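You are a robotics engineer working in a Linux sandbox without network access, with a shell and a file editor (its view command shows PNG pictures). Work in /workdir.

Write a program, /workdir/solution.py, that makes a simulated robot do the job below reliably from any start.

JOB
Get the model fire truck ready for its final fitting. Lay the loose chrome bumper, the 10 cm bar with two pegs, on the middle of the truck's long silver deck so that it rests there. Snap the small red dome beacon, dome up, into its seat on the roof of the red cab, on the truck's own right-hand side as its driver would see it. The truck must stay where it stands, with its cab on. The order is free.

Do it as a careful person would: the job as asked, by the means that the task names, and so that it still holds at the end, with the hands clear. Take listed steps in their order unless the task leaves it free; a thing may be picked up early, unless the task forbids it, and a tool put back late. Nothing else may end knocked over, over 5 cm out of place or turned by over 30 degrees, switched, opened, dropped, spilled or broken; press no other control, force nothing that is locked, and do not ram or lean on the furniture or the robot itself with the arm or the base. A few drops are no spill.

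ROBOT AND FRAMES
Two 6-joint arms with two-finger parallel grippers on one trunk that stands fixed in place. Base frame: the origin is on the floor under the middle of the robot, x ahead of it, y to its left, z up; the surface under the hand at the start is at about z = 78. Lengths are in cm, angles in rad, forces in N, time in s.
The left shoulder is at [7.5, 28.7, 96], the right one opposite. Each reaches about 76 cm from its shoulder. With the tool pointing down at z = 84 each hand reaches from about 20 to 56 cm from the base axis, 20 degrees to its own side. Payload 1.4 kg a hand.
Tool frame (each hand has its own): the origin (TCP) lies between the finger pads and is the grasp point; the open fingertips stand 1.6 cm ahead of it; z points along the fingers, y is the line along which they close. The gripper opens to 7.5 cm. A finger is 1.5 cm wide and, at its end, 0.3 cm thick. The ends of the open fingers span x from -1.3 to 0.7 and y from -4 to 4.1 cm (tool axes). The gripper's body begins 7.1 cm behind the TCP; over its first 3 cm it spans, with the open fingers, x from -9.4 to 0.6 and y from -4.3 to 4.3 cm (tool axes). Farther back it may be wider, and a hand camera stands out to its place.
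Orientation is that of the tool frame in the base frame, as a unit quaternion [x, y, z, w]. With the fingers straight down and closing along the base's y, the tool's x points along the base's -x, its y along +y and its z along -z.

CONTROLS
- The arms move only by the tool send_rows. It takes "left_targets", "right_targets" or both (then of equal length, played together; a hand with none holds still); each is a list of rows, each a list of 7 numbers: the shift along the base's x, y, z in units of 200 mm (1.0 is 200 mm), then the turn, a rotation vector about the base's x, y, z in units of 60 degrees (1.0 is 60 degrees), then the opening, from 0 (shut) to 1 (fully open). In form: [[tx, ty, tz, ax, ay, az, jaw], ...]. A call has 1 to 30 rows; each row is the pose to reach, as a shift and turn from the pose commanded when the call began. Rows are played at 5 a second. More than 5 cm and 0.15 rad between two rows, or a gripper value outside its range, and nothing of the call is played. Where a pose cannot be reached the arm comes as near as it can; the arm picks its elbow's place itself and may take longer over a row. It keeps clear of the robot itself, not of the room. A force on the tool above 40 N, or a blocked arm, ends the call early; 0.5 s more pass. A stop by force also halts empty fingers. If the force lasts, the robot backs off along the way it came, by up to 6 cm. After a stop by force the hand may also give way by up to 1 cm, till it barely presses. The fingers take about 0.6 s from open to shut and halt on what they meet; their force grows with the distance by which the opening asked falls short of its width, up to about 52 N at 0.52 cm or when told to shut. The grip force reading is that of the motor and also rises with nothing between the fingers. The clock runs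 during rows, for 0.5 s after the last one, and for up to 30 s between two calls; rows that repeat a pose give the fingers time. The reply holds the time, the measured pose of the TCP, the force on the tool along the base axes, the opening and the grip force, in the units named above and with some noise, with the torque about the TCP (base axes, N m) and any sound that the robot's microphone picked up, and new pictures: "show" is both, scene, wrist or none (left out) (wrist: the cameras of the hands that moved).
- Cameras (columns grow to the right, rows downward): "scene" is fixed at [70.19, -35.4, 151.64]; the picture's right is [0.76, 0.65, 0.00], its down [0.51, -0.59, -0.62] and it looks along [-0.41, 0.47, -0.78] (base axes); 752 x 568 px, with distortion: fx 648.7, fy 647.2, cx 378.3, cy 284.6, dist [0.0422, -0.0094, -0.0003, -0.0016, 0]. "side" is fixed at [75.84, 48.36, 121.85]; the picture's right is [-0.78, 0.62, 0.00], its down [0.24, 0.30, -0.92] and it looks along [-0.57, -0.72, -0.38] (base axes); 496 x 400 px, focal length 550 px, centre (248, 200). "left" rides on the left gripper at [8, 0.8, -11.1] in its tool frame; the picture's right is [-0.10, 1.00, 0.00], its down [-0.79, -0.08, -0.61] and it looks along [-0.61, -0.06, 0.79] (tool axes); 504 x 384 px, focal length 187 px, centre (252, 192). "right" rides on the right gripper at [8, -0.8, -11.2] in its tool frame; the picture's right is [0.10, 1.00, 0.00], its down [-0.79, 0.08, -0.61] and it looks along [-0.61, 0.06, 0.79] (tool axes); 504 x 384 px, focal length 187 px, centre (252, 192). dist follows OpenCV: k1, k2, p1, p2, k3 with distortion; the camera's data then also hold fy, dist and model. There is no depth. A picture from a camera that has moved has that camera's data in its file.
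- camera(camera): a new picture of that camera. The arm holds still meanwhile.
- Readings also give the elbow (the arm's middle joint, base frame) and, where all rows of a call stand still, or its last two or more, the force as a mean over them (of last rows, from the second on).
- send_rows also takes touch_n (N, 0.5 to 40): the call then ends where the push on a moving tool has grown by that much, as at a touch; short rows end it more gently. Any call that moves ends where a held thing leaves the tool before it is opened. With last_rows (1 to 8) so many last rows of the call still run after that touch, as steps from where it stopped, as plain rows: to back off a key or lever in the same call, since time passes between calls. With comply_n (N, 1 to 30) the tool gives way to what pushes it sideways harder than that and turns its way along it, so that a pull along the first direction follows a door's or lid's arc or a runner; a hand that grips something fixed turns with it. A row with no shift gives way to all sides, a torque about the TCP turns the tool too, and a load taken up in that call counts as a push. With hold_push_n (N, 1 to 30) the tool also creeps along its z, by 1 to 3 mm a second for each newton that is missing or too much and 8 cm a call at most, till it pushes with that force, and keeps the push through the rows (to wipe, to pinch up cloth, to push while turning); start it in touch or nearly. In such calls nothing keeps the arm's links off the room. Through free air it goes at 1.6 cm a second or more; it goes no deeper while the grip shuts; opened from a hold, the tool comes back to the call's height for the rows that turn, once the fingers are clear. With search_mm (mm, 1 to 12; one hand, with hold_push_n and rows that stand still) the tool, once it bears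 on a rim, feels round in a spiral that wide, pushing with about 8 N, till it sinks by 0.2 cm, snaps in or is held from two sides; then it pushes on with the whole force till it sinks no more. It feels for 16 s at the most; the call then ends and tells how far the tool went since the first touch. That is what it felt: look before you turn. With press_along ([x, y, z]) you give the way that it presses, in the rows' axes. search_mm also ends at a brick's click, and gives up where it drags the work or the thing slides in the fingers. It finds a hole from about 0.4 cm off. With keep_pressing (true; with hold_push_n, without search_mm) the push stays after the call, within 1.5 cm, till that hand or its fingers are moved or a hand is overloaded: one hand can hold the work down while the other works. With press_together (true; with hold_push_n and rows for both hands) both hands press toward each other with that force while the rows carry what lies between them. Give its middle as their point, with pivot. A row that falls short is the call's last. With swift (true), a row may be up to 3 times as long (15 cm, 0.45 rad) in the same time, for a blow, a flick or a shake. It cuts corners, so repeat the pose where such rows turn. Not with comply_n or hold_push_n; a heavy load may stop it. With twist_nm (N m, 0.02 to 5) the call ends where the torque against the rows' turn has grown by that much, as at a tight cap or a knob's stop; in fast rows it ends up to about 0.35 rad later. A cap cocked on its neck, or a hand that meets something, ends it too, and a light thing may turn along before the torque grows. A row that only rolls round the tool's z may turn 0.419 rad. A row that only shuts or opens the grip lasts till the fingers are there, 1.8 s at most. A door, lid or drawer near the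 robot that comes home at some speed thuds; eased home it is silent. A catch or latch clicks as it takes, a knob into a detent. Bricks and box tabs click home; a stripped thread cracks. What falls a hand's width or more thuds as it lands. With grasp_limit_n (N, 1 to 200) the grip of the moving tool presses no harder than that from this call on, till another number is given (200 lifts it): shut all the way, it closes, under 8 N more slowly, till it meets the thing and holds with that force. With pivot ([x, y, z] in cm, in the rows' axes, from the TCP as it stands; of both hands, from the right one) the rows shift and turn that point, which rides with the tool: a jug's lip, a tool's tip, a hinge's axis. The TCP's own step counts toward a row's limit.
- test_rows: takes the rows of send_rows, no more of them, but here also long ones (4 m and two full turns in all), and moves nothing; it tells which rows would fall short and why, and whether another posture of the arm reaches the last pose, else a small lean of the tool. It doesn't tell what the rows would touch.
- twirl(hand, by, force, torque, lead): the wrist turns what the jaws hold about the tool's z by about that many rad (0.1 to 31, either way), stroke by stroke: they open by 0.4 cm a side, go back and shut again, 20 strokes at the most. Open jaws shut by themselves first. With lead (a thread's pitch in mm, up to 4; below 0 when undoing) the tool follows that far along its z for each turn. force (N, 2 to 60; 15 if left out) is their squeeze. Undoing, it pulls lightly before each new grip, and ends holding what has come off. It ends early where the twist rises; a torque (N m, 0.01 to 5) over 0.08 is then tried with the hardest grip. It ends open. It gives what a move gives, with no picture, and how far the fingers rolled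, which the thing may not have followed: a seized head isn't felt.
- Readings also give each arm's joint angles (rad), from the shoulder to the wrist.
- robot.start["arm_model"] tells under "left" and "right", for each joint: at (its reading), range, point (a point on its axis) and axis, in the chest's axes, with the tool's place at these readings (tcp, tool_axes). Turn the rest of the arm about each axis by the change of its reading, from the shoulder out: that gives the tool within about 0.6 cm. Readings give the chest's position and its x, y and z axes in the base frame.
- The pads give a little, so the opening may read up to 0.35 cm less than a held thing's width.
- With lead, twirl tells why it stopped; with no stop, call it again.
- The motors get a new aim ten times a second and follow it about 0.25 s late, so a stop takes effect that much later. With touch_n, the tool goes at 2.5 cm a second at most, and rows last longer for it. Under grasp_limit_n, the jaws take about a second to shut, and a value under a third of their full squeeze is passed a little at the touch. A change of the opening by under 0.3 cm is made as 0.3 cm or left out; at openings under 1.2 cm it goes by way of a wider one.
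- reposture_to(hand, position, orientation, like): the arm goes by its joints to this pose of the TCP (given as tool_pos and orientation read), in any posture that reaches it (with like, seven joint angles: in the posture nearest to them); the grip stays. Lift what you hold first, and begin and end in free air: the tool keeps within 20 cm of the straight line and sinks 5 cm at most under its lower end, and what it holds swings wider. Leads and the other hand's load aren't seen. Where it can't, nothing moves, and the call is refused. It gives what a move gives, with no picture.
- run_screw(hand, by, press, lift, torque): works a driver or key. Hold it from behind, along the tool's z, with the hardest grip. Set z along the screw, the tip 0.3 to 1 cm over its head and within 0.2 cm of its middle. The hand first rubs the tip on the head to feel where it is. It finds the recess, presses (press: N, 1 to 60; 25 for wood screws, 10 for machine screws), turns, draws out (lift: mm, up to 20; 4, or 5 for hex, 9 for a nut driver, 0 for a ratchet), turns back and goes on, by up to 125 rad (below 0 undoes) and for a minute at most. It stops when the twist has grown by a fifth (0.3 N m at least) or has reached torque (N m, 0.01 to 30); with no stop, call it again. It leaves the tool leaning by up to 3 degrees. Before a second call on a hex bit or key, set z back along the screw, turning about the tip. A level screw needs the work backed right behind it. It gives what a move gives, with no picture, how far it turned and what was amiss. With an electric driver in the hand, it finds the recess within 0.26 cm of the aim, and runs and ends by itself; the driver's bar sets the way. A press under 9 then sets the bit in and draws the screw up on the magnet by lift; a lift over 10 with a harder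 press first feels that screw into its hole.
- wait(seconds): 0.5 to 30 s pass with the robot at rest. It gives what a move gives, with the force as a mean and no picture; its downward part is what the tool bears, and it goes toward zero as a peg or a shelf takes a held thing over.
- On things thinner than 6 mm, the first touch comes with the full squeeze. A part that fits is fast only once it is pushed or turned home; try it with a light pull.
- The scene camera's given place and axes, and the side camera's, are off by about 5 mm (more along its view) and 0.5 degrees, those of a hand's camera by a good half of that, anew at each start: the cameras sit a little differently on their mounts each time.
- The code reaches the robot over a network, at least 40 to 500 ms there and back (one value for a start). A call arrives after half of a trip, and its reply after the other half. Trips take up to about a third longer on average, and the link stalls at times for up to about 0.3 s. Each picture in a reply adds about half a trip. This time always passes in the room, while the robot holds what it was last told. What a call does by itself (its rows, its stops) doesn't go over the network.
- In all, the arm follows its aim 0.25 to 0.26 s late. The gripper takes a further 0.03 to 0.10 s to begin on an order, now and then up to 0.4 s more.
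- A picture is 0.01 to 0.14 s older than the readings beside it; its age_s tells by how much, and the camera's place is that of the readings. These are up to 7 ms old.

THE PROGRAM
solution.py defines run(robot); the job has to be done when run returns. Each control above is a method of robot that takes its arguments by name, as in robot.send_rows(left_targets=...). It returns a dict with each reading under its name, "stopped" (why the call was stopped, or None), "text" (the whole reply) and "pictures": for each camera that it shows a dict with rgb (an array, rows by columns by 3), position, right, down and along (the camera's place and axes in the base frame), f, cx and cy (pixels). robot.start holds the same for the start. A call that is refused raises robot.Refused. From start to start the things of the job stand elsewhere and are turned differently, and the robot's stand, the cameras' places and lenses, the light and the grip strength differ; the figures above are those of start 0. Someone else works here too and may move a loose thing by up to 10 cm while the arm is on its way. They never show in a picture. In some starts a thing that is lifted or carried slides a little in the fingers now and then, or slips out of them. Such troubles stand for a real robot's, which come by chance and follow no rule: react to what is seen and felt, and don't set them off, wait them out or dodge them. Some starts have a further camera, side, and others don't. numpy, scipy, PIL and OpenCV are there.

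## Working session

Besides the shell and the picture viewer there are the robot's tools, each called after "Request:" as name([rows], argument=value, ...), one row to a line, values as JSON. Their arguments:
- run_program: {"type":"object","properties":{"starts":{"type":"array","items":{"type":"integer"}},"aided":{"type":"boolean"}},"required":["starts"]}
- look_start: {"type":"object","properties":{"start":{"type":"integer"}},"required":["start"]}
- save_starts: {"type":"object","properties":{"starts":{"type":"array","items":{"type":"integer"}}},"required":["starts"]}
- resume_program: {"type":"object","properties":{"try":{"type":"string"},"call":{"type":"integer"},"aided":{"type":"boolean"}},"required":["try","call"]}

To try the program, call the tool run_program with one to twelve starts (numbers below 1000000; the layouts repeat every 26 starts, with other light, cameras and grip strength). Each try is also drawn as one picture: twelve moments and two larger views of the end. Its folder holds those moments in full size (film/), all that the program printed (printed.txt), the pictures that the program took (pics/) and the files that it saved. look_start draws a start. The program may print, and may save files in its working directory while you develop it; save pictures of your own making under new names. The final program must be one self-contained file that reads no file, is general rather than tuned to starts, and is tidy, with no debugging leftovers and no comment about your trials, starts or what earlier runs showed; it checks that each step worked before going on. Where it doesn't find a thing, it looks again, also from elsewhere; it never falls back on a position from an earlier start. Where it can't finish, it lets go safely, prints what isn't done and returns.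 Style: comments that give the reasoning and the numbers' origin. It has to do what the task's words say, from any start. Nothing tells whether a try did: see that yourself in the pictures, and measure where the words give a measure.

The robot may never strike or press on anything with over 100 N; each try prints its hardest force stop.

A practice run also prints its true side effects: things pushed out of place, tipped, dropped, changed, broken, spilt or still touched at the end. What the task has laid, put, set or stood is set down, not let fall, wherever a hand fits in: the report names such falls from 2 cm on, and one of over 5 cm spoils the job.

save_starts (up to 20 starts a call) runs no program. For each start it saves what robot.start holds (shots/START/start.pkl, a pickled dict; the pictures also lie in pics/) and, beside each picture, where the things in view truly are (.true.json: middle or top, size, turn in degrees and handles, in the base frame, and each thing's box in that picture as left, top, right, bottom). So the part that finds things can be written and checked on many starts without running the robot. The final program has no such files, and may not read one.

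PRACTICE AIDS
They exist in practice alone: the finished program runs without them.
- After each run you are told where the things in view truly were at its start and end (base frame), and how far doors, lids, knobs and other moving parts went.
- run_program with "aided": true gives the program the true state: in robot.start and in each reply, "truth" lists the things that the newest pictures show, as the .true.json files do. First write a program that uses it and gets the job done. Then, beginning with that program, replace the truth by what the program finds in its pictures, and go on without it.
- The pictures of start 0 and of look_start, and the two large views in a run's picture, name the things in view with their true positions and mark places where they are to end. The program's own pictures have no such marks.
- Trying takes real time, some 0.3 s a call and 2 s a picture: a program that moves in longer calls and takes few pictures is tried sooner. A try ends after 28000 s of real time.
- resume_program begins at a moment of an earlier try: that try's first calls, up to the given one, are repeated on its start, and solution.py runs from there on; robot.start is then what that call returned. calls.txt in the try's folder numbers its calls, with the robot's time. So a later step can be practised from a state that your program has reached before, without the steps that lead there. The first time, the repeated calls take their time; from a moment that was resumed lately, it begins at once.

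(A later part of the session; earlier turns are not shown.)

```bash
cd /workdir/dev; cat src/b_vis.py src/c_find.py
```

```text
# ---------------------------------------------------------------- pictures

class View:
    """A picture, freed of distortion, with its camera's place and axes in some frame."""

    def __init__(self, picture):
        self.focal = np.array([picture["f"], picture.get("fy", picture["f"])])
        self.centre = np.array([picture["cx"], picture["cy"]]) - 0.5  # in pixel indices
        rgb = picture["rgb"]
        if "dist" in picture:
            lens = np.diag([*self.focal, 1.0])
            lens[:2, 2] = self.centre
            rgb = cv2.undistort(rgb, lens, np.array(picture["dist"], float))
        self.place = np.array(picture["position"], float)
        self.axes = square(np.transpose([picture["right"], picture["down"], picture["along"]]))
        self.red, self.green, self.blue = cv2.split(cv2.GaussianBlur(rgb.astype(np.float32), (0, 0), 0.6))
        # Independent of the brightness: about 0.1 on wood and 0.6 on red paint.
        self.redness = (self.red - self.green) / (self.red + self.green + self.blue + 30)
        self.clear = np.ones(rgb.shape[:2], np.float32)  # 0 where the own gripper is in the way

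    def carried(self, axes, shift):
        """The same picture with the camera turned about the origin, then shifted."""
        other = copy.copy(self)
        other.place, other.axes = axes @ self.place + shift, axes @ self.axes
        return other

    def inside(self, axes, origin):
        """The same picture in the frame that has these axes and this origin."""
        return self.carried(axes.T, -axes.T @ origin)

    def project(self, points):
        seen = (points - self.place) @ self.axes
        return seen[..., :2] / np.maximum(seen[..., 2:], 0.01) * self.focal + self.centre

    def ray(self, pixel):
        return self.axes @ np.r_[(pixel - self.centre) / self.focal, 1.0]

    def on_level(self, pixel, z):
        ray = self.ray(pixel)
        return self.place + ray * (z - self.place[2]) / ray[2]

    def read(self, image, pixels, quality=cv2.INTER_LINEAR):
        """The image's values at a two-dimensional array of pixels; 0 outside the picture."""
        return cv2.remap(image, np.clip(pixels, -9, 9999).astype(np.float32), None, quality)

    def sees(self, pixels):
        return self.read(self.clear, pixels) > 0.99

    def behind_truck(self, points, margin):
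        """Which points the truck, grown by the margin, hides or contains."""
        hidden = np.zeros(points.shape[:-1], bool)
        for low, high in TRUCK_BOXES:
            ends = [(side - self.place) / (points - self.place + 1e-9) for side in (low - margin, high + margin)]
            enter, leave = np.minimum(*ends).max(-1), np.maximum(*ends).min(-1)
            hidden |= (enter < leave) & (enter < 1) & (leave > 0)
        return hidden


def level_grid(centre, half, step, yaw=0.0):
    """Points on a level square; the first index runs along its x, the second along its y."""
    ticks = np.arange(-round(half / step), round(half / step) + 1) * step
    x, y = np.meshgrid(ticks, ticks, indexing="ij")
    return np.stack([x, y, np.zeros_like(x)], -1) @ turn(UP * yaw).T + centre


def box_mean(image, step, x, y):
    """For each cell of a level grid, the mean over the box that spans x and y (cm) from it."""
    reach = int(np.ceil(np.abs([*x, *y]).max() / step))
    cells = np.arange(-reach, reach + 1) * step
    across, along = (np.clip(np.minimum(cells - low, high - cells) / step + 0.5, 0, 1) for low, high in (x, y))
    return cv2.sepFilter2D(image, -1, along / along.sum(), across / across.sum(), borderType=cv2.BORDER_CONSTANT)


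def outline(view, corners, spacing):
    """Points along a chain of corners, and the normals of their picture. They point outward
    where the chain runs clockwise in the picture."""
    run = np.r_[0, np.cumsum(length(np.diff(corners, axis=0)))]
    stations = np.arange(spacing / 2, run[-1], spacing)
    points, ahead = (np.column_stack([np.interp(s, run, c) for c in corners.T]) for s in (stations, stations + 0.01))
    step = view.project(ahead) - view.project(points)
    return points, np.column_stack([step[:, 1], -step[:, 0]]) / (length(step)[:, None] + 1e-9)


def find_edges(view, image, points, normals, reach):
    """Where, within reach (px) along each normal, the image falls most steeply.
    Gives the pixels, which of them could be seen and which of them are real edges."""
    pixels = view.project(points)
    offsets = np.arange(-reach - 1, reach + 1.1, 0.5)
    lines = pixels[:, None] + offsets[None, :, None] * normals[:, None]
    values = view.read(image, lines, cv2.INTER_CUBIC)
    fall, offsets = values[:, :-2] - values[:, 2:], offsets[1:-1]
    best = 1 + np.argmax((fall * np.exp(-0.5 * (offsets / reach) ** 2))[:, 1:-1], axis=1)
    before, peak, after = (fall[np.arange(len(best)), best + k] for k in (-1, 0, 1))
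    between = np.clip(0.5 * (before - after) / np.minimum(before - 2 * peak + after, -1e-3), -1, 1)
    seen = view.sees(lines).all(axis=1)
    # 8 grey levels a pixel stand well above the cameras' grain.
    return pixels + (offsets[best] + 0.5 * between)[:, None] * normals, seen, seen & (peak > 8)


def nudged(view, pivot, by):
    """The view with its camera shifted by by[:3] and turned about the pivot by by[3:]."""
    axes = turn(by[3:])
    return view.carried(axes, pivot - axes @ pivot + by[:3])


def fit_edges(view, outlines, pivot, slack, reaches, guess=np.zeros(6)):
    """Move the camera till the model's outlines lie on the picture's edges.

    outlines(view) lists (image, points, normals), each image being high inside. slack is how far
    the camera may be off: three shifts (cm) and three turns about the pivot (rad); guess is in
    units of it. Gives the moved view and, for each outline, how many of its points could be seen
    and how many of them fit within a pixel."""
    by = guess.copy()
    for reach in reaches:
        now = nudged(view, pivot, by * slack)
        parts = [(points, normals, *find_edges(now, image, points, normals, reach))
                 for image, points, normals in outlines(now)]
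        points, normals, edges, _, real = map(np.concatenate, zip(*parts))

        def misses(by):
            return ((nudged(view, pivot, by * slack).project(points[real]) - edges[real]) * normals[real]).sum(axis=1)

        slopes = np.column_stack([(misses(by + 0.01 * unit) - misses(by)) / 0.01 for unit in np.eye(6)])
        for _ in range(3):
            miss = misses(by)
            weighted = slopes.T / (1 + (miss / (0.3 * reach)) ** 2)  # stray edges count little
            by -= np.linalg.solve(weighted @ slopes + np.eye(6), weighted @ miss + by)
    now = nudged(view, pivot, by * slack)
    return now, [(seen.sum(), (real & (np.abs(((now.project(points) - edges) * normals).sum(axis=1)) < 1)).sum())
                 for points, normals, edges, seen, real in parts]


# ---------------------------------------------------------------- the truck

def roof_points():
    """First the arch at the cab's open back, from left to right, then the rings' round fronts."""
    arch = sorted((side * half, ROOF_REAR, z) for z, half, _, _ in ROOF_RINGS for side in (-1, 1))
    fronts = [(half * np.cos(angle), start + (front - start) * np.sin(angle), z)
              for z, half, start, front in ROOF_RINGS for angle in np.linspace(0, np.pi, 25)]
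    return np.array(arch + fronts)


ROOF = roof_points()


def truck_outlines(view):
    """The red roof's silhouette and the silver deck's rim, which stands out in the blue channel."""
    hull = cv2.convexHull(view.project(ROOF).astype(np.float32), returnPoints=False)[:, 0]
    chain = []
    for here, there in zip(hull, np.roll(hull, -1)):  # across the back, follow the arch
        chain += range(here, there, np.sign(there - here)) if max(here, there) < 2 * len(ROOF_RINGS) else [here]
    roof = outline(view, ROOF[chain + chain[:1]], 0.25)

    def edge(side, start, end):
        """Of the plate's upper and lower edge, the outer one as the camera sees it."""
        z = DECK_Z - DECK_PLATE * (side * view.place[0] > DECK_HALF)
        return [side * DECK_HALF, start, z], [side * DECK_HALF, end, z]

    rim = outline(view, np.array([*edge(1, DECK_FRONT, DECK_REAR), *edge(-1, DECK_REAR, LEDGE_REAR)]), 0.6)
    ledge = outline(view, np.array([[LEDGE_X, LEDGE_REAR, LEDGE_Z], [LEDGE_X, DECK_FRONT, LEDGE_Z]]), 0.6)
    return [(view.red - view.green, *roof), (view.blue, *map(np.vstack, zip(rim, ledge)))]


def find_truck(view):
    """Search a view in the base frame for a silver oblong with a red roof ahead of it.
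    Gives the score (1 for a perfect match), the frame's origin and its yaw."""
    step, centre = 0.5, np.array([45.0, 0, 0])  # the middle of the arms' working range
    red = np.clip((view.redness - 0.25) / 0.2, 0, 1)
    # Silver is colourless and among the brightest things in the blue channel.
    silver = np.clip(1.5 * view.blue / np.percentile(view.blue, 90) - 0.5, 0, 1)
    silver *= np.clip((view.blue / (view.red + 1) - 0.55) / 0.15, 0, 1)

    def best_at(yaw):
        grid = level_grid(centre, 60, step, yaw)
        roof = view.read(red, view.project(grid + UP * ROOF_RINGS[1][0]))
        deck = view.read(silver, view.project(grid + UP * DECK_Z))
        along = (DECK_REAR, DECK_FRONT)
        beside = np.maximum(*(box_mean(deck, step, x, along) for x in ((-7, -5.3), (5.3, 7))))
        behind = box_mean(deck, step, (-4.5, 4.5), (DECK_REAR - 3, DECK_REAR - 1))
        body = box_mean(deck, step, (-4.5, 4.5), along) - 0.7 * beside - 0.1 * behind
        cab = box_mean(roof, step, (-3.5, 3.5), (-4.2, 3.4)) - 0.3 * box_mean(roof, step, (-3.5, 3.5), (-7, -4.8))
        score = np.sqrt(np.maximum(body, 0) * np.maximum(cab, 0))
        cell = np.unravel_index(score.argmax(), score.shape)
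        return score[cell], grid[cell], yaw

    rough = max(map(best_at, np.radians(np.arange(-180, 180, 6))), key=lambda found: found[0])
    return max(map(best_at, rough[2] + np.radians(np.arange(-4, 4.1, 1))), key=lambda found: found[0])


def align_with_truck(view, pivot, slack):
    """The view with its camera's true pose in the truck's frame, or None if the truck won't fit.

    A narrowing random search first finds a pose where the outlines part what is red or silver
    from what is not; that brings the edges within reach of the fine fit."""
    (_, *roof), (_, *deck) = truck_outlines(view)
    # The cowl and the pillars are red too, but thin: opening the image leaves the roof alone.
    broad = cv2.morphologyEx(view.redness, cv2.MORPH_OPEN, cv2.getStructuringElement(cv2.MORPH_ELLIPSE, (9, 9)))
    parts = ((broad / 0.3, *roof), (np.log(view.blue + 20) / 0.5, *deck))
    chance, best = np.random.default_rng(0), np.zeros((30, 6))
    for spread, gap in ((1.0, 6), (0.5, 5), (0.25, 4), (0.12, 3), (0.06, 2.5)):
        tries = np.vstack([best, np.repeat(best, 40, axis=0) + spread * chance.standard_normal((1200, 6))])
        shifts, turns = (tries * slack)[:, None, :3], turn((tries * slack)[:, 3:])
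        score = -0.5 * (tries ** 2).sum(axis=1)
        for image, points, normals in parts:
            image = cv2.GaussianBlur(image, (0, 0), gap / 2)
            pixels = view.project((points[::2] - pivot - shifts) @ turns + pivot)
            inner, outer = pixels - gap * normals[::2], pixels + gap * normals[::2]
            contrast = np.clip(view.read(image, inner) - view.read(image, outer), -1, 1)
            score += (contrast * view.sees(inner) * view.sees(outer)).sum(axis=1)
        best = tries[np.argsort(-score)[:30]]
    fitted, counts = fit_edges(view, truck_outlines, pivot, slack, (3, 3, 2, 2, 2, 2), best[0])
    (roof_seen, roof_fits), (deck_seen, deck_fits) = counts
    # A true pose explains nearly all of the roof's outline, a false one about a third by chance.
    return fitted if roof_fits >= 0.55 * roof_seen and roof_fits + deck_fits >= 0.5 * max(roof_seen + deck_seen, 100) else None


def finger_outlines(view, width):
    """Both fingers' outlines in the tool's frame; they are darker than what lies behind."""
    finger = FINGER + [0, width / 2, 0]
    dark = -np.maximum(np.maximum(view.red, view.green), view.blue)
    return [(dark, *outline(view, chain, 0.2)) for chain in (finger, finger[::-1] * [1, -1, 1])]


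def mask_gripper(view, width):
    """Mark the fingers and the body behind them in a view that is in the tool's frame."""
    view.clear = view.clear.copy()
    finger = np.vstack([FINGER, [[0.7, 3.2, -5.5], [-6.5, 0, -5.5]]]) + [0, width / 2, 0]
    body = np.array(list(itertools.product((-9.4, 0.6), (-5.5, 5.5), (-6.5, -10.0))))
    for part in (finger, finger * [1, -1, 1], body):
        hull = cv2.convexHull(view.project(part).round().astype(np.int32))
        cv2.fillConvexPoly(view.clear, hull, 0)
    view.clear = cv2.erode(view.clear, np.ones((3, 3)))


# ---------------------------------------------------------------- the loose parts

def find_bumper(view, centre, half, level):
    """Search a square of a level surface for the cream strip: an even, bright oblong that is
    darker all round and has chrome at both ends. Gives the score, the place and the yaw."""
    step = 0.2
    # Chrome gleams white; the strip has only about 0.6 as much blue as red.
    light = np.log(view.red + view.green + 40) - 4 * np.clip(view.blue / (view.red + 10) - 0.8, 0, 0.2)
    x, y = STRIP_HALF
    middle = np.r_[centre[:2], level + BAR_HEIGHT]

    def best_at(yaw, middle, half):
        grid = level_grid(middle, half + 5, step, yaw)
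        pixels = view.project(grid)
        image = view.read(light, pixels)
        body = (0.1 - x, x - 0.1), (0.1 - y, y - 0.1)
        strip = box_mean(image, step, *body)
        uneven = np.sqrt(np.maximum(box_mean(image ** 2, step, *body) - strip ** 2, 0))
        rises = np.array([strip - box_mean(image, step, *box) for box in (
            ((x + 0.1, x + 0.5), (-y, y)), ((-x - 0.5, -x - 0.1), (-y, y)),
            ((-x, x), (y + 0.1, y + 1.5)), ((-x, x), (-y - 1.5, -y - 0.1)))]).clip(max=0.8)
        score = 0.5 * rises.mean(axis=0) + rises.min(axis=0) - uneven
        whole = box_mean(view.sees(pixels).astype(np.float32), step, (-1, 1), (-y - 1, y + 1)) > 0.97
        score[~whole | (length(grid - middle) > half)] = -1
        if level == TABLE:
            cells = score > 0
            score[cells] = np.where(view.behind_truck(grid[cells], 0.3), -1, score[cells])
        cell = np.unravel_index(score.argmax(), score.shape)
        return score[cell], grid[cell], yaw

    _, middle, yaw = max((best_at(yaw, middle, half) for yaw in np.radians(np.arange(0, 180, 9))), key=lambda f: f[0])
    score, middle, yaw = max((best_at(yaw + by, middle, 1) for by in np.radians(np.arange(-6, 7, 2))), key=lambda f: f[0])
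    return score, middle - UP * BAR_HEIGHT, yaw


def measure_bumper(view, place, yaw, slack):
    """From close by: the strip's edges give the bumper's place, which may be off by slack (cm, along
    x, y and z), and the pegs tell its two long sides apart. Gives place and yaw, or None."""
    light = view.red + view.green
    cream = light - 1.2 * view.blue  # low on chrome, even where it gleams
    corners = np.column_stack([STRIP_HALF * [[1, 1], [1, -1], [-1, -1], [-1, 1], [1, 1]], np.full(5, BAR_HEIGHT)])
    fitted, [(seen, fits)] = fit_edges(view.inside(turn(UP * yaw), place), lambda v: [(cream, *outline(v, corners, 0.1))],
                                       np.zeros(3), np.r_[slack, 0.02, 0.02, 0.05], (5, 4, 3, 2, 2))
    if fits < 0.7 * max(seen, 90):
        return None
    axes = view.axes @ fitted.axes.T
    place, yaw = view.place - axes @ fitted.place, np.arctan2(axes[1, 0], axes[0, 0])

    def pegs(side):
        lines = np.array([[(side * x, y + aside, PEG_Z) for x in np.linspace(1.3, PEG_END - 0.2, 12) for y in (-PEG_Y, PEG_Y)]
                          for aside in (-0.4, 0, 0.4)])
        pixels = fitted.project(lines)
        left, middle, right = view.read(light, pixels)
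        return (np.minimum(np.abs(middle - left), np.abs(middle - right)) * view.sees(pixels).all(axis=0)).mean()

    return place, yaw + (np.pi if pegs(-1) > pegs(1) else 0)


def find_beacons(view, centre, half):
    """Red spots of the dome's size that stand alone on the table within half of centre:
    a list of (score, place of the dome), the likeliest first."""
    step = 0.1
    grid = level_grid(np.r_[centre[:2], TABLE + DOME_Z], half + 1.5, step)
    pixels = view.project(grid)
    image = view.read(view.redness, pixels)
    spot = cv2.GaussianBlur(image, (0, 0), 0.18 / step)
    ring = cv2.circle(np.zeros((27, 27), np.uint8), (13, 13), 13, 1)  # 1.3 cm round the middle
    score = spot - cv2.dilate(spot, ring)
    score[~view.sees(pixels) | (length((grid - centre)[..., :2]) > half)] = 0
    peaks = (score > 0.06) & (score == cv2.dilate(score, np.ones((15, 15))))
    peaks[peaks] = ~view.behind_truck(grid[peaks], 0.6)
    return sorted(zip(score[peaks], grid[peaks]), key=lambda found: -found[0])


def measure_dome(view, place, reach):
    """The middle pixel of the red spot within reach (cm) of place, or None if it is no dome."""
    zoom, scale = 4, view.focal[0] / ((place - view.place) @ view.axes[:, 2])  # px per cm there
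    half = int((reach + DOME_WIDTH) * scale * zoom)
    pixels = view.project(place) + np.moveaxis(np.mgrid[-half:half + 1, -half:half + 1][::-1], 0, -1) / zoom
    red = view.read(view.redness, pixels, cv2.INTER_CUBIC) > 0.3  # halfway between wood and red paint
    spots = []
    for contour in cv2.findContours(red.astype(np.uint8), cv2.RETR_EXTERNAL, cv2.CHAIN_APPROX_NONE)[0]:
        moments = cv2.moments(cv2.convexHull(contour))  # the hull fills in the highlights
        width = 2 * np.sqrt(moments["m00"] / np.pi) / (scale * zoom)
        if 0.6 * DOME_WIDTH < width < 1.6 * DOME_WIDTH:
            spots.append(np.array([moments["m10"], moments["m01"]]) / moments["m00"] - half)
    nearest = min(spots, key=length, default=None)
    return None if nearest is None else view.project(place) + nearest / zoom
```

```bash
cd /workdir/dev; cat src/d_arm.py src/z_dev.py; cat replay.py; cat rs.sh; cat mk.sh
```

```text
# ---------------------------------------------------------------- the arms

# How far (rad) each joint trails its aim before friction lets it move, from the shoulder out.
DEAD_BAND = np.array([3, 13, 6, 5, 3, 6]) * 1e-3
STIFFNESS = np.array([80, 80, 80, 10, 10, 10])  # N m for each rad that a joint trails its aim
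STRAIGHT_ELBOW = 0.3  # rad: the arm is stretched at 0.24, and near that the hand can't be steered
TIP_Z, TIP_X = 1.6, (-0.46, 0.59)  # the fingers' end edge in the tool's frame


class Link:
    """The robot, with the newest of each reading."""

    def __init__(self, robot):
        self.robot, self.state = robot, dict(robot.start)
        self.snapped = False  # whether a snap was heard, and no pop since

    def call(self, control, **arguments):
        try:
            reply = getattr(self.robot, control)(**arguments)
        except self.robot.Refused as refusal:
            raise Trouble(f"the robot refused a move: {refusal}") from None
        self.state.update(reply)
        for sound in re.findall("snap|pop", str(reply.get("heard"))):
            self.snapped = sound == "snap"
        return reply

    def view(self, camera):
        return View(self.call("camera", camera=camera)["pictures"][camera])


class Arm:
    """One arm's kinematics and moves, by its readings and in the base frame. Moves are planned for
    the joints, since that is where the friction is."""

    def __init__(self, link, side):
        self.link, self.side = link, side
        model = link.state["arm_model"][side]
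        chest = square(np.transpose(link.state["chest axes"]))
        origin = np.array(link.state["chest position"])
        self.used = length(model["axis"]) > 0.5  # six of the seven listed joints exist
        self.rest = np.array(model["at"])[self.used]
        self.low, self.high = np.array(model["range"])[self.used].T
        self.low[2] = STRAIGHT_ELBOW
        self.points = np.array(model["point"])[self.used] @ chest.T + origin
        self.axes = np.array(model["axis"])[self.used] @ chest.T
        self.axes /= length(self.axes)[:, None]
        self.rest_tcp = chest @ model["tcp"] + origin
        self.rest_axes = square(chest @ np.transpose(model["tool_axes"]))
        self.aim = self.joints()  # what was last commanded, less the sag: rows count from it
        self.opening = FULL_OPEN

    def read(self, name):
        return np.array(self.link.state[f"{self.side}_{name}"])

    def joints(self):
        return self.read("joint angles")[self.used]

    def reading(self):
        return self.read("tool_pos"), Rotation.from_quat(self.read("orientation")).as_matrix()

    def forward(self, q, jacobian=False):
        steps = turn(self.axes * (q - self.rest)[:, None])
        R, t = np.eye(3), np.zeros(3)
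        points, axes = np.empty((6, 3)), np.empty((6, 3))
        for j in range(6):
            points[j], axes[j] = R @ self.points[j] + t, R @ self.axes[j]
            R = R @ steps[j]
            t = points[j] - R @ self.points[j]
        p, R = R @ self.rest_tcp + t, R @ self.rest_axes
        if jacobian:  # a radian counts as 20 cm, the length of the hand
            return p, R, np.vstack([np.cross(axes, p - points).T, 20 * axes.T])
        return p, R

    def inverse(self, p, R, margin):
        """The joints for a pose, keeping the margin (rad) from their limits, or None."""
        bearing, rest_bearing = (np.arctan2(*(to - self.points[0])[1::-1]) for to in (p, self.rest_tcp))
        swivel = (np.arctan2(-R[0, 1], R[1, 1]) - bearing + np.pi) % (2 * np.pi) - np.pi
        if abs(swivel) > self.high[5] + 0.4:
            return None
        q = np.array([self.rest[0] + bearing - rest_bearing, 1.0, 1.0, 1.0, np.pi / 2, swivel])
        last = np.inf
        for count in range(30):
            q = np.clip(q, self.low + margin, self.high - margin)
            p_now, R_now, J = self.forward(q, True)
            error = np.r_[p - p_now, 20 * turn_between(R_now, R)]
            if length(error) < 0.005:
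                return q
            if length(error) > 0.97 * last and count > 4:
                break
            last = length(error)
            step = np.linalg.solve(J.T @ J + 0.02 * np.eye(6), J.T @ error)
            q = q + step / max(1, np.abs(step).max() / 0.5)
        return None

    def shifted(self, q, shift):
        """Joints that shift the hand; its attitude is kept as far as the joints allow."""
        steps = int(np.ceil(length(shift) / 1.0))
        for _ in range(steps):
            J = self.forward(q, True)[2] * np.array([1, 1, 1, 0.1, 0.1, 0.1])[:, None]
            wanted = np.r_[np.divide(shift, steps), 0, 0, 0]
            q = np.clip(q + np.linalg.solve(J.T @ J + 0.5 * np.eye(6), J.T @ wanted), self.low, self.high)
        return q

    def strain(self, force):
        """What to add to the aims so that the fingertips, where they stand, push with that force (N).
        Merely aiming lower would push along the fingers, as the wrist is so much softer than the rest."""
        _, R, J = self.forward(self.joints(), True)
        torque = J[:3].T @ force + J[3:].T @ np.cross(TIP_Z * R[:, 2], force) / 20
        return torque / 100 / STIFFNESS

    def send(self, aims, openings=None, **options):
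        """Play joint aims as rows."""
        openings = np.broadcast_to(self.opening if openings is None else openings, len(aims))
        self.opening = openings[-1]
        for first in range(0, len(aims), 30):
            p0, R0 = self.forward(self.aim)
            rows = [[*((p - p0) / 20), *(turn_between(R0, R) / (np.pi / 3)), opening / FULL_OPEN]
                    for (p, R), opening in zip(map(self.forward, aims[first:first + 30]), openings[first:])]
            reply = self.link.call("send_rows", **{f"{self.side}_targets": np.array(rows).tolist()}, **options)
            self.aim = aims[first + len(rows) - 1]
            if reply["stopped"] or "out of reach" in reply["text"]:
                self.aim = self.joints()
                raise Trouble(f"the {self.side} arm was stopped: {reply['stopped'] or 'out of reach'}")

    def set_opening(self, opening, rows=2, **options):
        self.send([self.aim] * rows, opening, **options)

    def between(self, corners):
        """Joint waypoints through the corners, about 2 cm or 0.07 rad of the hand apart."""
        path = []
        for start, end in zip(corners, corners[1:]):
            J = self.forward((start + end) / 2, True)[2] @ (end - start)
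            steps = int(np.ceil(max(length(J[:3]) / 2, length(J[3:]) / 20 / 0.07, np.abs(end - start).max() / 0.1)))
            path += [start + (end - start) * (k + 1) / steps for k in range(steps)]
        return path

    def follow(self, path, openings=None):
        """Go along joint waypoints, each joint's aim leading by its dead band."""
        start = last = self.joints()
        lead, aims = self.aim - last, []
        for q in path + path[-1:]:
            moving = np.abs(q - last) > 4e-4
            lead = np.where(moving, np.sign(q - last) * DEAD_BAND, lead)
            last = np.where(moving, q, last)
            aims.append(last + lead)
        self.send(aims, openings)
        q = self.joints()  # a joint that has moved trails by its dead band; the rest is sag
        self.aim = q + np.where(np.abs(q - start) > 0.02, lead, np.clip(self.aim - q, -1.5 * DEAD_BAND, 1.5 * DEAD_BAND))

    def slide_in(self, aim, run_up=1.0, openings=None):
        """Come down onto an aim so that every joint is sliding, and always the same way round:
        friction then leaves the hand at the same place each time, within a millimetre. The wrist
        makes up for the sideways part; a run-up of 1 is about a centimetre high."""
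        J = self.forward(aim, True)[2]
        way = np.array([3.5, 16, 10.5, 0, 0, 9]) * 1e-3 * run_up
        way[3:5] = np.linalg.lstsq(J[:2, 3:5], -J[:2] @ way, rcond=None)[0]
        lead, rows = np.sign(way) * DEAD_BAND, 2 + round(run_up)
        back = self.between([self.aim, aim - way - lead])
        aims = back + back[-1:] + [aim + lead - way * k / rows for k in range(rows, -1, -1)] + [aim + lead, aim]
        if openings:  # wide on the way, narrow once there
            self.send(aims + [aim], [openings[0]] * len(aims) + [openings[1]])
        else:
            self.send(aims)

    def press(self, aim, force):
        """Bear straight down with that force (N), aim being where the hand just touches."""
        goal = aim + self.strain(-force * UP)
        self.send(self.between([self.aim, goal]) + [goal])

    def rocked(self, q, lean, pivot):
        """Joints that turn the hand by a small rotation vector about a point of the tool's frame."""
        fixed = self.forward(q)[0] + self.forward(q)[1] @ pivot
        for _ in range(3):
            _, R, J = self.forward(q, True)
            q = q + np.linalg.solve(J, np.r_[np.cross(R @ pivot, lean), 20 * lean] / 3)
        p, R = self.forward(q)
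        return self.shifted(q, fixed - p - R @ pivot)


class Hand(Arm):
    """An arm as its camera measures it against the truck, in the truck's frame."""

    def __init__(self, link, side):
        super().__init__(link, side)
        self.frame, self.origin = np.eye(3), np.zeros(3)  # the truck's frame in the base frame
        self.twist, self.offset = np.eye(3), np.zeros(3)  # from the read pose to the true one
        self.mount = np.eye(3), np.zeros(3)               # from the camera's given seat to its true one
        self.own = None                                   # the newest picture, in the tool's frame
        self.load = None                                  # what it holds

    def true(self, p, R):
        return (p - self.origin) @ self.frame + self.offset, self.twist @ self.frame.T @ R

    def pose(self):
        return self.true(*self.reading())

    def solve(self, p, R, margin=0.02):
        return self.inverse(self.frame @ (p - self.offset) + self.origin, self.frame @ self.twist.T @ R, margin)

    def reach(self, p, R):
        q = self.solve(p, R, 0)
        if q is None:
            raise Trouble(f"the {self.side} hand can't reach far enough")
        return q

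    def moved(self, q, shift):
        return self.shifted(q, self.frame @ shift)

    def bearing(self, p):
        """The direction (degrees) in which a place lies from the shoulder."""
        x, y, _ = p - (self.points[0] - self.origin) @ self.frame
        return np.degrees(np.arctan2(y, x))

    def shape(self, opening):
        """Balls (tool x, y, z, radius) round the fingers, the body, the camera and the load."""
        balls = [(x, side * (opening / 2 + thick), z, 0) for side in (-1, 1)
                 for z, back, thick in ((TIP_Z, -0.5, 0.3), (-1.2, -2.6, 0.8), (-3, -4.2, 1.6), (-5, -6.5, 2.6))
                 for x in np.linspace(back, 0.6, 3)]
        balls += [(x, y, -7.1, 0) for x in np.linspace(-9.4, 0.6, 5) for y in (-4.3, 0, 4.3)]
        balls += [(3, 0, -13, 0.8), (6, 0, -13, 0.8), (8.6, 0.8 if self.side == "left" else -0.8, -11.9, 1.8)]
        return np.array(balls + (self.load.balls if self.load else []))

    def clearance(self, p, R, opening, table=True):
        balls = self.shape(opening)
        points = balls[:, :3] @ R.T + p
        outside = np.maximum(np.maximum(TRUCK_BOXES[:, None, 0] - points, points - TRUCK_BOXES[:, None, 1]), 0)
        gaps = length(outside).min(axis=0)
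        if table:  # 1.5 cm more for the loose parts on it
            gaps = np.minimum(gaps, points[:, 2] - TABLE - 1.5)
        return (gaps - balls[:, 3]).min()

    def travel(self, goal, opening=None):
        """Go to the joints of goal by the lowest way that keeps 2 cm off the truck and the table.
        Where the ends are nearer than that, the way must leave them steeply."""
        start = self.joints()
        widest = max(self.opening, opening or 0)
        ends = [self.true(*self.forward(q)) for q in (start, goal)]
        ends = [(p, self.clearance(p, R, widest)) for p, R in ends]
        for up, down in sorted(itertools.product((0, 3, 6, 9, 13), repeat=2), key=sum):
            path = self.between([start, self.moved(start, UP * up), self.moved(goal, UP * down), goal])
            if all(self.clearance(p, R, widest) > min(2.0, *(gap + 0.5 * length((p - end)[:2]) for end, gap in ends)) - 0.15
                   for p, R in (self.true(*self.forward(q)) for q in path)):
                return self.follow(path or [goal], opening)
        raise Trouble(f"the {self.side} hand has no free way")

    def rise(self, height):
        q = self.joints()
        self.follow([self.moved(q, UP * z) for z in np.linspace(0, height, 2 + int(height))[1:]])

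    def parking(self):
        """Beside the robot, back from the table and clear of the other arm."""
        side = 1 if self.side == "left" else -1
        return self.inverse(np.array([23, side * 39, 100]), attitude(side * 25), 0.02)

    def holds(self):
        """Empty fingers shut all the way; the thinnest grip, on the beacon, reads about 0.6 cm."""
        return self.opening == 0 and self.read("gripper_width") > 0.35

    def look(self):
        own = self.link.view(self.side).inside(*self.reading()[::-1]).carried(*self.mount)
        mask_gripper(own, self.read("gripper_width"))
        self.own = own
        return self.placed()

    def placed(self):
        """The newest picture in the truck's frame."""
        return self.own.carried(*self.pose()[::-1])

    def sight_fingers(self, afresh):
        """Correct the camera's seat by where the newest picture shows the fingers. Only wide open
        do they tell their distance; after that, just their middle is followed."""
        own, width = copy.copy(self.own), self.read("gripper_width")
        own.clear = np.ones_like(own.clear)
        slack, reaches = ([0.3, 0.3, 0.3, 0.003, 0.003, 0.003], (8, 6, 4, 3, 2, 2)) if afresh else ([0, 0.05, 0, 0, 0, 0], (2, 2))
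        fitted, counts = fit_edges(own, lambda view: finger_outlines(view, width), own.place, np.array(slack), reaches)
        if any(fits < 0.6 * seen for seen, fits in counts):
            return False
        axes = square(fitted.axes @ own.axes.T)
        self.mount = axes @ self.mount[0], axes @ (self.mount[1] - own.place) + fitted.place
        mask_gripper(fitted, width)
        self.own = fitted
        return True

    def sight_truck(self, afresh):
        """Correct the hand's pose by where the newest picture shows the truck, and give the picture
        with that pose. The readings' twist hardly changes, so only a fresh start takes it over."""
        p, R = self.pose()
        slack = np.array([1.2, 1.2, 0.7, 0.06, 0.06, 0.06] if afresh else [0.4, 0.4, 0.3, 0.015, 0.015, 0.015])
        fitted = align_with_truck(self.placed(), p, slack)
        if fitted is not None:
            axes = fitted.axes @ self.own.axes.T
            self.offset = self.offset + fitted.place - axes @ self.own.place - p
            if afresh:
                self.twist = square(axes @ R.T @ self.twist)
        return fitted




# ---- dev wrapper
import sys, pickle, time
sys.path.insert(0,'/workdir/dev')
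import geo
np.set_printoptions(precision=2,suppress=True,linewidth=200,legacy='1.25')
_LOG=[]; _S={}
_call=Link.call
def _dev_call(self,control,**kw):
    r=_call(self,control,**kw); _S['link']=self
    pics={k:dict(v,rgb=cv2.imencode('.png',v['rgb'])[1]) for k,v in r.get('pictures',{}).items()} if SAVE else {}
    _LOG.append((control,dict({k:v for k,v in self.state.items() if k!='arm_model'},pictures=pics)))
    for t in r.get('truth',None) or []: _S[t['name']]=dict(t,n=len(_LOG))
    for l in r['text'].split('\n'):
        if l.startswith('heard') or (l and not l.startswith(('left','right','chest','time_s','picture')) and control=='send_rows'): print('   #%d'%len(_LOG),l[:150])
    return r
Link.call=_dev_call
SAVE=True
def _truth(name):
    t,c=_S.get(name),_S.get('truck cab')
    if not t or not c: return ''
    return '%s%s t%d y%d%s'%(name.split()[-1][:2],np.array(t['centre'])-[*c['centre'][:2],0],t['tilt'],t['yaw'],'' if t['n']==len(_LOG) else '(old)')
def note(*w):
    def f(x):
        if isinstance(x,Hand): return '<%s dp%s dR%s %s>'%(x.side[0],x.offset,np.degrees(Rotation.from_matrix(x.twist).as_rotvec()).round(1),_truth('roof beacon'))
        if isinstance(x,(float,np.floating)): return '%.2f'%x
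        if isinstance(x,(tuple,list)): return '('+' '.join(f(y) for y in x)+')'
        return str(x)
    with open('notes.txt','a') as o: print('#%d'%len(_LOG),*map(f,w),_truth('chrome bumper') if 'bumper' in str(w[0]) or w[0] in('final',) else '',file=o)
_run=run
def run(robot):
    t=time.process_time()
    pickle.dump(robot.start,open('start.pkl','wb'))
    try: _run(robot)
    finally:
        pickle.dump(_LOG,open('log.pkl','wb')); note('cpu',time.process_time()-t)
RESUME=None
_run2=run
def run(robot):
    if RESUME:
        import replay
        d='/workdir/runs/'+RESUME[0]
        fake=replay.Fake(pickle.load(open(d+'/start.pkl','rb')),pickle.load(open(d+'/log.pkl','rb'))); real=robot
        class Both:
            start=fake.start; Refused=real.Refused
            def __getattr__(s,name): return getattr(fake if fake.n<RESUME[1] else real,name)
        robot=Both()
    _run2(robot)
# replay a logged run with its own solution.py; usage: from replay import *; m,robot=load('034_start0')
import pickle,glob,cv2,numpy as np,types,os,sys
sys.path.insert(0,'/workdir/dev')
import geo
class Fake:
    class Refused(Exception): pass
    def __init__(s,start,log): s.start,s.log,s.n=start,log,0
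    def __getattr__(s,name):
        def f(**kw):
            c,st=s.log[s.n]; s.n+=1
            assert c==name,(c,name,s.n)
            r=dict(st); r['pictures']={k:dict(v,rgb=cv2.imdecode(v['rgb'],1)) for k,v in st['pictures'].items()}
            return r
        return f
def load(run,src=None):
    d='/workdir/runs/'+run; log=pickle.load(open(d+'/log.pkl','rb'))
    s=int(run.split('start')[1])
    start=pickle.load(open(d+'/start.pkl','rb')) if os.path.exists(d+'/start.pkl') else geo.start(s)
    m=types.ModuleType('m'); os.makedirs('/tmp/rp',exist_ok=True); os.chdir('/tmp/rp')
    exec(compile(open(src or d+'/solution.py').read(),'sol','exec'),m.__dict__)
    m.SAVE=False
    return m,Fake(start,log)
#!/bin/sh
# rs.sh extra.py RUN CALL
cd /workdir/dev; (echo "RUN,CALL='$2',$3"; cat $1) > /workdir/dev/_x.py; ./mk.sh ../_x.py
#!/bin/sh
cd /workdir/dev/src; cat a_head.py b_vis.py c_find.py d_arm.py e_job.py z_dev.py $1 > /workdir/solution.py
```

```bash
cd /workdir/dev; sed 's/<[lr] dp[^R]*dR\[[^]]*\]//; s/  */ /g; s/\[ /[/g; s/ \]/]/g' ../runs/061_start106/notes.txt | cut -c1-150 | head -70
```

```text
#3 truck [40.06 9.29 0.] -0.32 
#4 seek beacon ((0.30 [12.2 -2.9 78.8]) (0.08 [18.3 15.1 78.8])) 
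#6 lookout be[12. -2.8 78.6] t0 y-90> True 
#9 touch be[12. -2.6 78.6] t0 y-90> 0.90 0.19 
#11 lookout be[12. -2.6 78.6] t0 y-90> True 
#11 plan left (13.62 -55 15) [12.2 -2.6 78.8] 
#13 hover ((0.36 [12.1 -2.6 78.8])) be[12. -2.6 78.6] t0 y-90> 
#16 home_in [-0.16 -0.18 -0.17] 
#17 touch be[12. -2.6 78.6] t0 y-90> 0.90 0.14 
#19 home_in [-0.25 -0.03 0.01] 
#21 home_in [0.01 -0.06 -0.18] 
#23 home_in [0.02 -0.04 -0.14] 
#25 home_in [0. 0. -0.06] 
#25 before close be[12. -2.6 78.6] t0 y-90> [0.35 0. 1.52] 
#27 closed be[12. -2.5 78.7] t13 y-95> 0.76 [0.09 -0.02 -0.24] 
#29 lifted be[12.3 -2.6 82.] t12 y-95> 0.76 [0.14 -0.03 1.58] 
#31 over seat True be[2.1 0.7 90.8] t12 y-70> 0.76 [249.48 172.85] [249.78 174.5] 
#33 home_in [0.14 -0.1 0.17] 
#35 home_in [0.06 0.05 0.08] 
#38 tap 0 [-0.06 -0.06 -0.3] -0.32 [0. 0.] be[2.1 0.6 88.] t11 y-71> 0.76 
#40 rock [0. 0.] be[2.1 0.6 88.] t10 y-71> False 
#42 rock [2. 4.] be[2.1 0.6 88.] t10 y-71> False 
#44 rock [-2. -4.] be[2. 0.6 88.] t13 y-72> False 
#46 rock [-4. 0.] be[2.1 0.6 88.] t14 y-70> False 
#48 rock [4. -0.] be[2.1 0.6 88.] t5 y-72> False 
#50 rock [2. -4.] be[2. 0.6 88.] t8 y-72> False 
#52 rock [-2. 4.] be[2.1 0.6 88.] t13 y-70> False 
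#56 tap 1 [0.19 -0.1 -0.33] -0.29 [-0. -0.] be[2.3 0.5 87.9] t9 y-71> 0.76 
#58 rock [0. 0.] be[2.3 0.5 87.9] t9 y-71> False 
#60 rock [2. 4.] be[2.3 0.5 87.9] t8 y-71> False 
#62 rock [-2. -4.] be[2.3 0.6 87.9] t12 y-72> False 
#64 rock [-4. 0.] be[2.3 0.6 87.9] t13 y-71> False 
#66 rock [4. -0.] be[2.3 0.5 87.9] t5 y-72> False 
#68 rock [2. -4.] be[2.3 0.5 87.9] t8 y-72> False 
#70 rock [-2. 4.] be[2.3 0.6 87.9] t11 y-70> False 
#74 tap 2 [0.17 -0.03 -0.33] -0.29 [0. 0.] be[2.3 0.6 87.9] t9 y-71> 0.76 
#78 tap 3 [0.45 -0.19 -0.34] -0.24 [1. -2.] be[2.6 0.4 87.9] t7 y-72> 0.76 
#82 tap 4 [0.29 -0.28 -0.31] -0.24 [-3. 1.] be[2.4 0.3 87.9] t11 y-71> 0.76 
#86 tap 5 [0.19 -0.19 -0.35] -0.30 [3. 2.] be[2.4 0.4 87.9] t5 y-72> 0.76 
#90 tap 6 [0.05 -0.04 -0.26] -0.25 [-1. -4.] be[2.2 0.6 87.9] t10 y-72> 0.76 
#94 tap 7 [0.25 -0.24 -0.38] -0.32 [-2. 4.] be[2.4 0.4 87.9] t10 y-71> 0.76 
#98 tap 8 [0.2 -0.15 -0.36] -0.31 [5. -2.] be[2.4 0.5 87.9] t4 y-72> 0.76 
#102 tap 9 [0.05 -0.17 -0.27] -0.25 [-5. -2.] be[2.2 0.5 87.9] t13 y-72> 0.76 
#106 tap 10 [0.36 -0.18 -0.41] -0.32 [3. 6.] be[2.5 0.4 87.9] t6 y-72> 0.76 
#110 tap 11 [0.49 -0.21 -0.33] -0.21 [2. -6.] be[2.6 0.4 87.9] t10 y-73> 0.76 
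#114 tap 12 [-0.01 -0.07 -0.32] -0.32 [-6. 3.] be[2.2 0.6 88.] t12 y-71> 0.76 
#118 tap 13 [0.11 -0.14 -0.36] -0.33 [7. 2.] be[2.2 0.5 87.9] t1 y-72> 0.76 
#122 tap 14 [0.21 -0.21 -0.27] -0.22 [-4. -6.] be[2.4 0.4 87.9] t13 y-74> 0.76 
#126 tap 15 [0.02 0.06 -0.29] -0.29 [-1. 8.] be[2.3 0.7 87.9] t9 y-72> 0.76 
#130 tap 16 [0.39 -0.2 -0.38] -0.28 [6. -5.] be[2.6 0.4 87.9] t7 y-73> 0.76 
#134 tap 17 [0.43 -0.24 -0.33] -0.23 [-9. -0.] be[2.5 0.4 87.9] t15 y-72> 0.76 
#138 tap 18 [0.31 -0.19 -0.37] -0.29 [6. 6.] be[2.5 0.4 87.9] t4 y-73> 0.76 
#142 tap 19 [-0.01 -0.05 -0.3] -0.30 [-0. -0.] be[2.1 0.6 88.] t6 y-73> 0.76 
#146 tap 20 [0.15 -0.22 -0.37] -0.33 [-1. 2.] be[2.3 0.4 87.9] t7 y-73> 0.76 
#150 tap 21 [0.19 -0.12 -0.35] -0.31 [3. -0.] be[2.3 0.5 87.9] t3 y-73> 0.76 
#154 tap 22 [-0.01 -0.12 -0.25] -0.25 [-3. -2.] be[2.1 0.5 88.] t9 y-73> 0.76 
#158 tap 23 [0.22 -0.01 -0.36] -0.31 [1. 4.] be[2.4 0.6 87.9] t5 y-73> 0.76 
#162 tap 24 [0.16 -0.16 -0.35] -0.31 [2. -4.] be[2.3 0.4 87.9] t7 y-74> 0.76 
#166 tap 25 [0.42 -0.18 -0.35] -0.25 [-5. 2.] be[2.5 0.5 87.9] t10 y-73> 0.76 
#170 tap 26 [0.38 -0.22 -0.42] -0.33 [5. 2.] be[2.5 0.5 87.9] t0 y-73> 0.76 
#174 tap 27 [0.11 -0.1 -0.26] -0.24 [-2. -6.] be[2.2 0.5 87.9] t11 y-74> 0.76 
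#178 tap 28 [0.14 -0. -0.36] -0.33 [-2. 6.] be[2.3 0.6 87.9] t8 y-73> 0.76 
#182 tap 29 [0.37 -0.17 -0.39] -0.30 [6. -3.] be[2.5 0.5 87.9] t6 y-74> 0.76 
#186 tap 30 [0.17 -0.13 -0.28] -0.24 [-7. -2.] be[2.3 0.5 87.9] t13 y-73> 0.76 
#190 tap 31 [0.27 -0.19 -0.37] -0.31 [4. 6.] be[2.5 0.4 87.9] t4 y-73> 0.76 
#194 tap 32 [0.4 -0.17 -0.3] -0.20 [1. -8.] be[2.5 0.5 87.9] t11 y-75> 0.76 
#198 tap 33 [0.12 -0.11 -0.3] -0.27 [-7. 5.] be[2.3 0.6 87.9] t11 y-72> 0.76 
#202 tap 34 [0.39 -0.22 -0.41] -0.31 [8. 1.] be[2.5 0.4 88.] t4 y-74> 0.76 
#206 tap 35 [0.18 -0.17 -0.26] -0.21 [-6. -6.] be[2.3 0.5 87.9] t14 y-75> 0.76 
#210 tap 36 [0.08 -0.13 -0.35] -0.33 [0. 0.] be[2.2 0.5 87.9] t5 y-74> 0.76 
```

```bash
cd /workdir/dev; sed 's/<[lr] dp[^R]*dR\[[^]]*\]//; s/  */ /g; s/\[ /[/g; s/ \]/]/g' ../runs/061_start110/notes.txt | cut -c1-150 | head -80
```

```text
#3 truck [44.91 10.01 0.] 0.22 
#4 seek beacon ((0.29 [12.1 -2.7 78.8])) 
#6 lookout be[12. -2.8 78.6] t0 y-90> True 
#9 touch be[12. -2.7 78.6] t0 y-90> 0.90 0.02 
#11 lookout be[12. -2.7 78.6] t0 y-90> True 
#11 plan left (24.12 -55 27) [12.3 -2.9 78.8] 
#13 hover ((0.36 [12.6 -3. 78.8])) be[12. -2.7 78.6] t0 y-90> 
#16 home_in [0.13 -0.17 -0.21] 
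#17 touch be[12. -2.7 78.6] t0 y-90> 0.90 0.68 
#19 home_in [-0.42 0.59 0.23] 
#21 home_in [0.04 0.23 -0.05] 
#23 home_in [-0.05 0.37 -0.21] 
#25 home_in [0.03 0.13 0.27] 
#27 home_in [0.09 -0.03 0.25] 
#29 home_in [0.07 -0.17 0.17] 
#31 home_in [-0.12 -0.07 -0.22] 
#33 home_in [-0.05 -0.1 -0.24] 
#35 home_in [-0.13 -0.09 -0.01] 
#37 home_in [-0.1 -0.05 -0.2] 
#39 home_in [0.06 -0.03 0.08] 
#41 home_in [0.03 0.03 0.] 
#41 before close be[12. -2.7 78.6] t0 y-90> [0.39 0. 1.47] 
#43 closed be[12.1 -2.9 78.7] t11 y-73> 0.63 [0.04 0.01 0.04] 
#45 lifted be[12.2 -2.9 81.6] t11 y-73> 0.63 [0.17 0.02 1.59] 
#47 over seat True be[2.4 0.3 90.7] t13 y-49> 0.63 [251.3 173.28] [252.36 174.88] 
#49 home_in [0.16 0.11 0.15] 
#51 home_in [-0.05 -0.06 0.16] 
#53 home_in [-0.14 0.07 -0.01] 
#55 home_in [0.1 -0.07 0.02] 
#58 tap 0 [-0.08 0.05 -0.08] -0.09 [0. 0.] be[2.2 0.5 87.9] t11 y-48> 0.63 
#60 rock [0. 0.] be[2.3 0.5 87.9] t11 y-48> False 
#62 rock [2. 4.] be[2.3 0.5 87.9] t7 y-48> False 
#64 rock [-2. -4.] be[2.2 0.5 87.9] t15 y-49> False 
#66 rock [-4. 0.] be[2.3 0.5 87.9] t14 y-47> False 
#68 rock [4. -0.] be[2.3 0.5 87.9] t10 y-49> False 
#70 rock [2. -4.] be[2.2 0.5 87.9] t14 y-49> False 
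#72 rock [-2. 4.] be[2.3 0.5 87.9] t10 y-47> False 
#76 tap 1 [0.14 0.03 -0.09] -0.06 [-0. -0.] be[2.6 0.4 87.9] t12 y-48> 0.63 
#80 tap 2 [0.16 -0.02 -0.07] -0.03 [0. 0.] be[2.6 0.4 87.9] t12 y-48> 0.63 
#84 tap 3 [0.21 0.03 -0.1] -0.05 [1. -2.] be[2.6 0.4 87.9] t13 y-49> 0.63 
#88 tap 4 [0.09 -0.22 -0.07] -0.04 [-3. 1.] be[2.5 0.2 87.9] t14 y-47> 0.63 
#92 tap 5 [0.16 0. -0.05] -0.01 [3. 2.] be[2.6 0.4 87.9] t9 y-48> 0.63 
#96 tap 6 [0.01 -0.07 -0.06] -0.06 [-1. -4.] be[2.4 0.3 87.9] t17 y-49> 0.63 
#100 tap 7 [-0.04 -0.18 -0.02] -0.03 [-2. 4.] be[2.3 0.3 87.9] t11 y-46> 0.63 
#104 tap 8 [0.04 0.1 -0.17] -0.16 [5. -2.] be[2.4 0.5 87.8] t12 y-49> 0.63 
#106 rock [0. 0.] be[2.5 0.5 87.8] t12 y-49> False 
#108 rock [2. 4.] be[2.5 0.5 87.7] t8 y-49> False 
#110 rock [-2. -4.] be[2.4 0.5 87.8] t16 y-49> False 
#112 rock [-4. 0.] be[2.5 0.5 87.8] t14 y-48> False 
#114 rock [4. -0.] be[2.5 0.5 87.8] t13 y-49> False 
#116 rock [2. -4.] be[2.4 0.5 87.8] t16 y-50> False 
#118 rock [-2. 4.] be[2.5 0.5 87.7] t9 y-48> False 
#122 tap 9 [0.04 -0.15 -0.04] -0.03 [-5. -2.] be[2.4 0.2 87.9] t18 y-47> 0.63 
#126 tap 10 [-0.22 0.2 -0.05] -0.11 [3. 6.] be[2.1 0.6 88.] t6 y-47> 0.63 
#130 tap 11 [0.25 -0. -0.09] -0.03 [2. -6.] be[2.6 0.4 87.9] t18 y-49> 0.63 
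#134 tap 12 [0.08 -0.09 -0.08] -0.06 [-6. 3.] be[2.5 0.3 87.9] t15 y-45> 0.63 
#138 tap 13 [0.12 0.06 -0.07] -0.04 [7. 2.] be[2.5 0.6 88.] t9 y-48> 0.63 
#142 tap 14 [0.11 -0.16 -0.05] -0.03 [-4. -6.] be[2.5 0.2 87.9] t21 y-48> 0.63 
#146 tap 15 [-0.28 0.02 0.01] -0.06 [-1. 8.] be[2. 0.4 88.] t9 y-45> 0.63 
#150 tap 16 [0.22 -0. -0.1] -0.05 [6. -5.] be[2.6 0.4 87.8] t16 y-50> 0.63 
#154 tap 17 [0.27 -0.2 -0.1] -0.04 [-9. -0.] be[2.7 0.2 87.8] t20 y-45> 0.63 
#158 tap 18 [-0.24 0.17 -0.03] -0.09 [6. 6.] be[2.1 0.7 88.] t5 y-47> 0.63 
#162 tap 19 [0.18 0.02 -0.09] -0.05 [-0. -0.] be[2.6 0.4 87.9] t14 y-47> 0.63 
#166 tap 20 [0.07 -0.2 -0.02] -0.00 [-1. 2.] be[2.5 0.2 87.9] t13 y-46> 0.63 
#170 tap 21 [0.2 0.01 -0.08] -0.03 [3. -0.] be[2.6 0.4 87.9] t13 y-48> 0.63 
#174 tap 22 [0.01 -0.18 -0.08] -0.07 [-3. -2.] be[2.4 0.2 87.9] t17 y-47> 0.63 
#178 tap 23 [0.19 0. -0.08] -0.03 [1. 4.] be[2.5 0.4 87.9] t10 y-46> 0.63 
#182 tap 24 [0.18 0.04 -0.06] -0.02 [2. -4.] be[2.6 0.4 87.9] t17 y-48> 0.63 
#186 tap 25 [-0.09 -0.06 -0.06] -0.08 [-5. 2.] be[2.3 0.3 87.9] t17 y-45> 0.63 
#190 tap 26 [0.11 0.04 -0.2] -0.18 [5. 2.] be[2.4 0.5 87.8] t9 y-47> 0.63 
#192 rock [0. 0.] be[2.5 0.5 87.7] t9 y-47> False 
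#194 rock [2. 4.] be[2.5 0.5 87.7] t5 y-47> False 
#196 rock [-2. -4.] be[2.5 0.5 87.8] t13 y-47> False 
#198 rock [-4. 0.] be[2.5 0.5 87.8] t11 y-47> False 
#200 rock [4. -0.] be[2.5 0.4 87.8] t10 y-48> False 
#202 rock [2. -4.] be[2.5 0.5 87.8] t13 y-48> False 
#204 rock [-2. 4.] be[2.5 0.5 87.7] t7 y-46> False 
#208 tap 27 [0.03 -0.16 -0.08] -0.08 [-2. -6.] be[2.4 0.3 87.9] t20 y-47> 0.63 
#212 tap 28 [-0.23 0.03 -0.01] -0.06 [-2. 6.] be[2.2 0.5 88.] t11 y-44> 0.63 
#216 tap 29 [0.21 0.04 -0.08] -0.03 [6. -3.] be[2.6 0.4 87.9] t15 y-49> 0.63 
```

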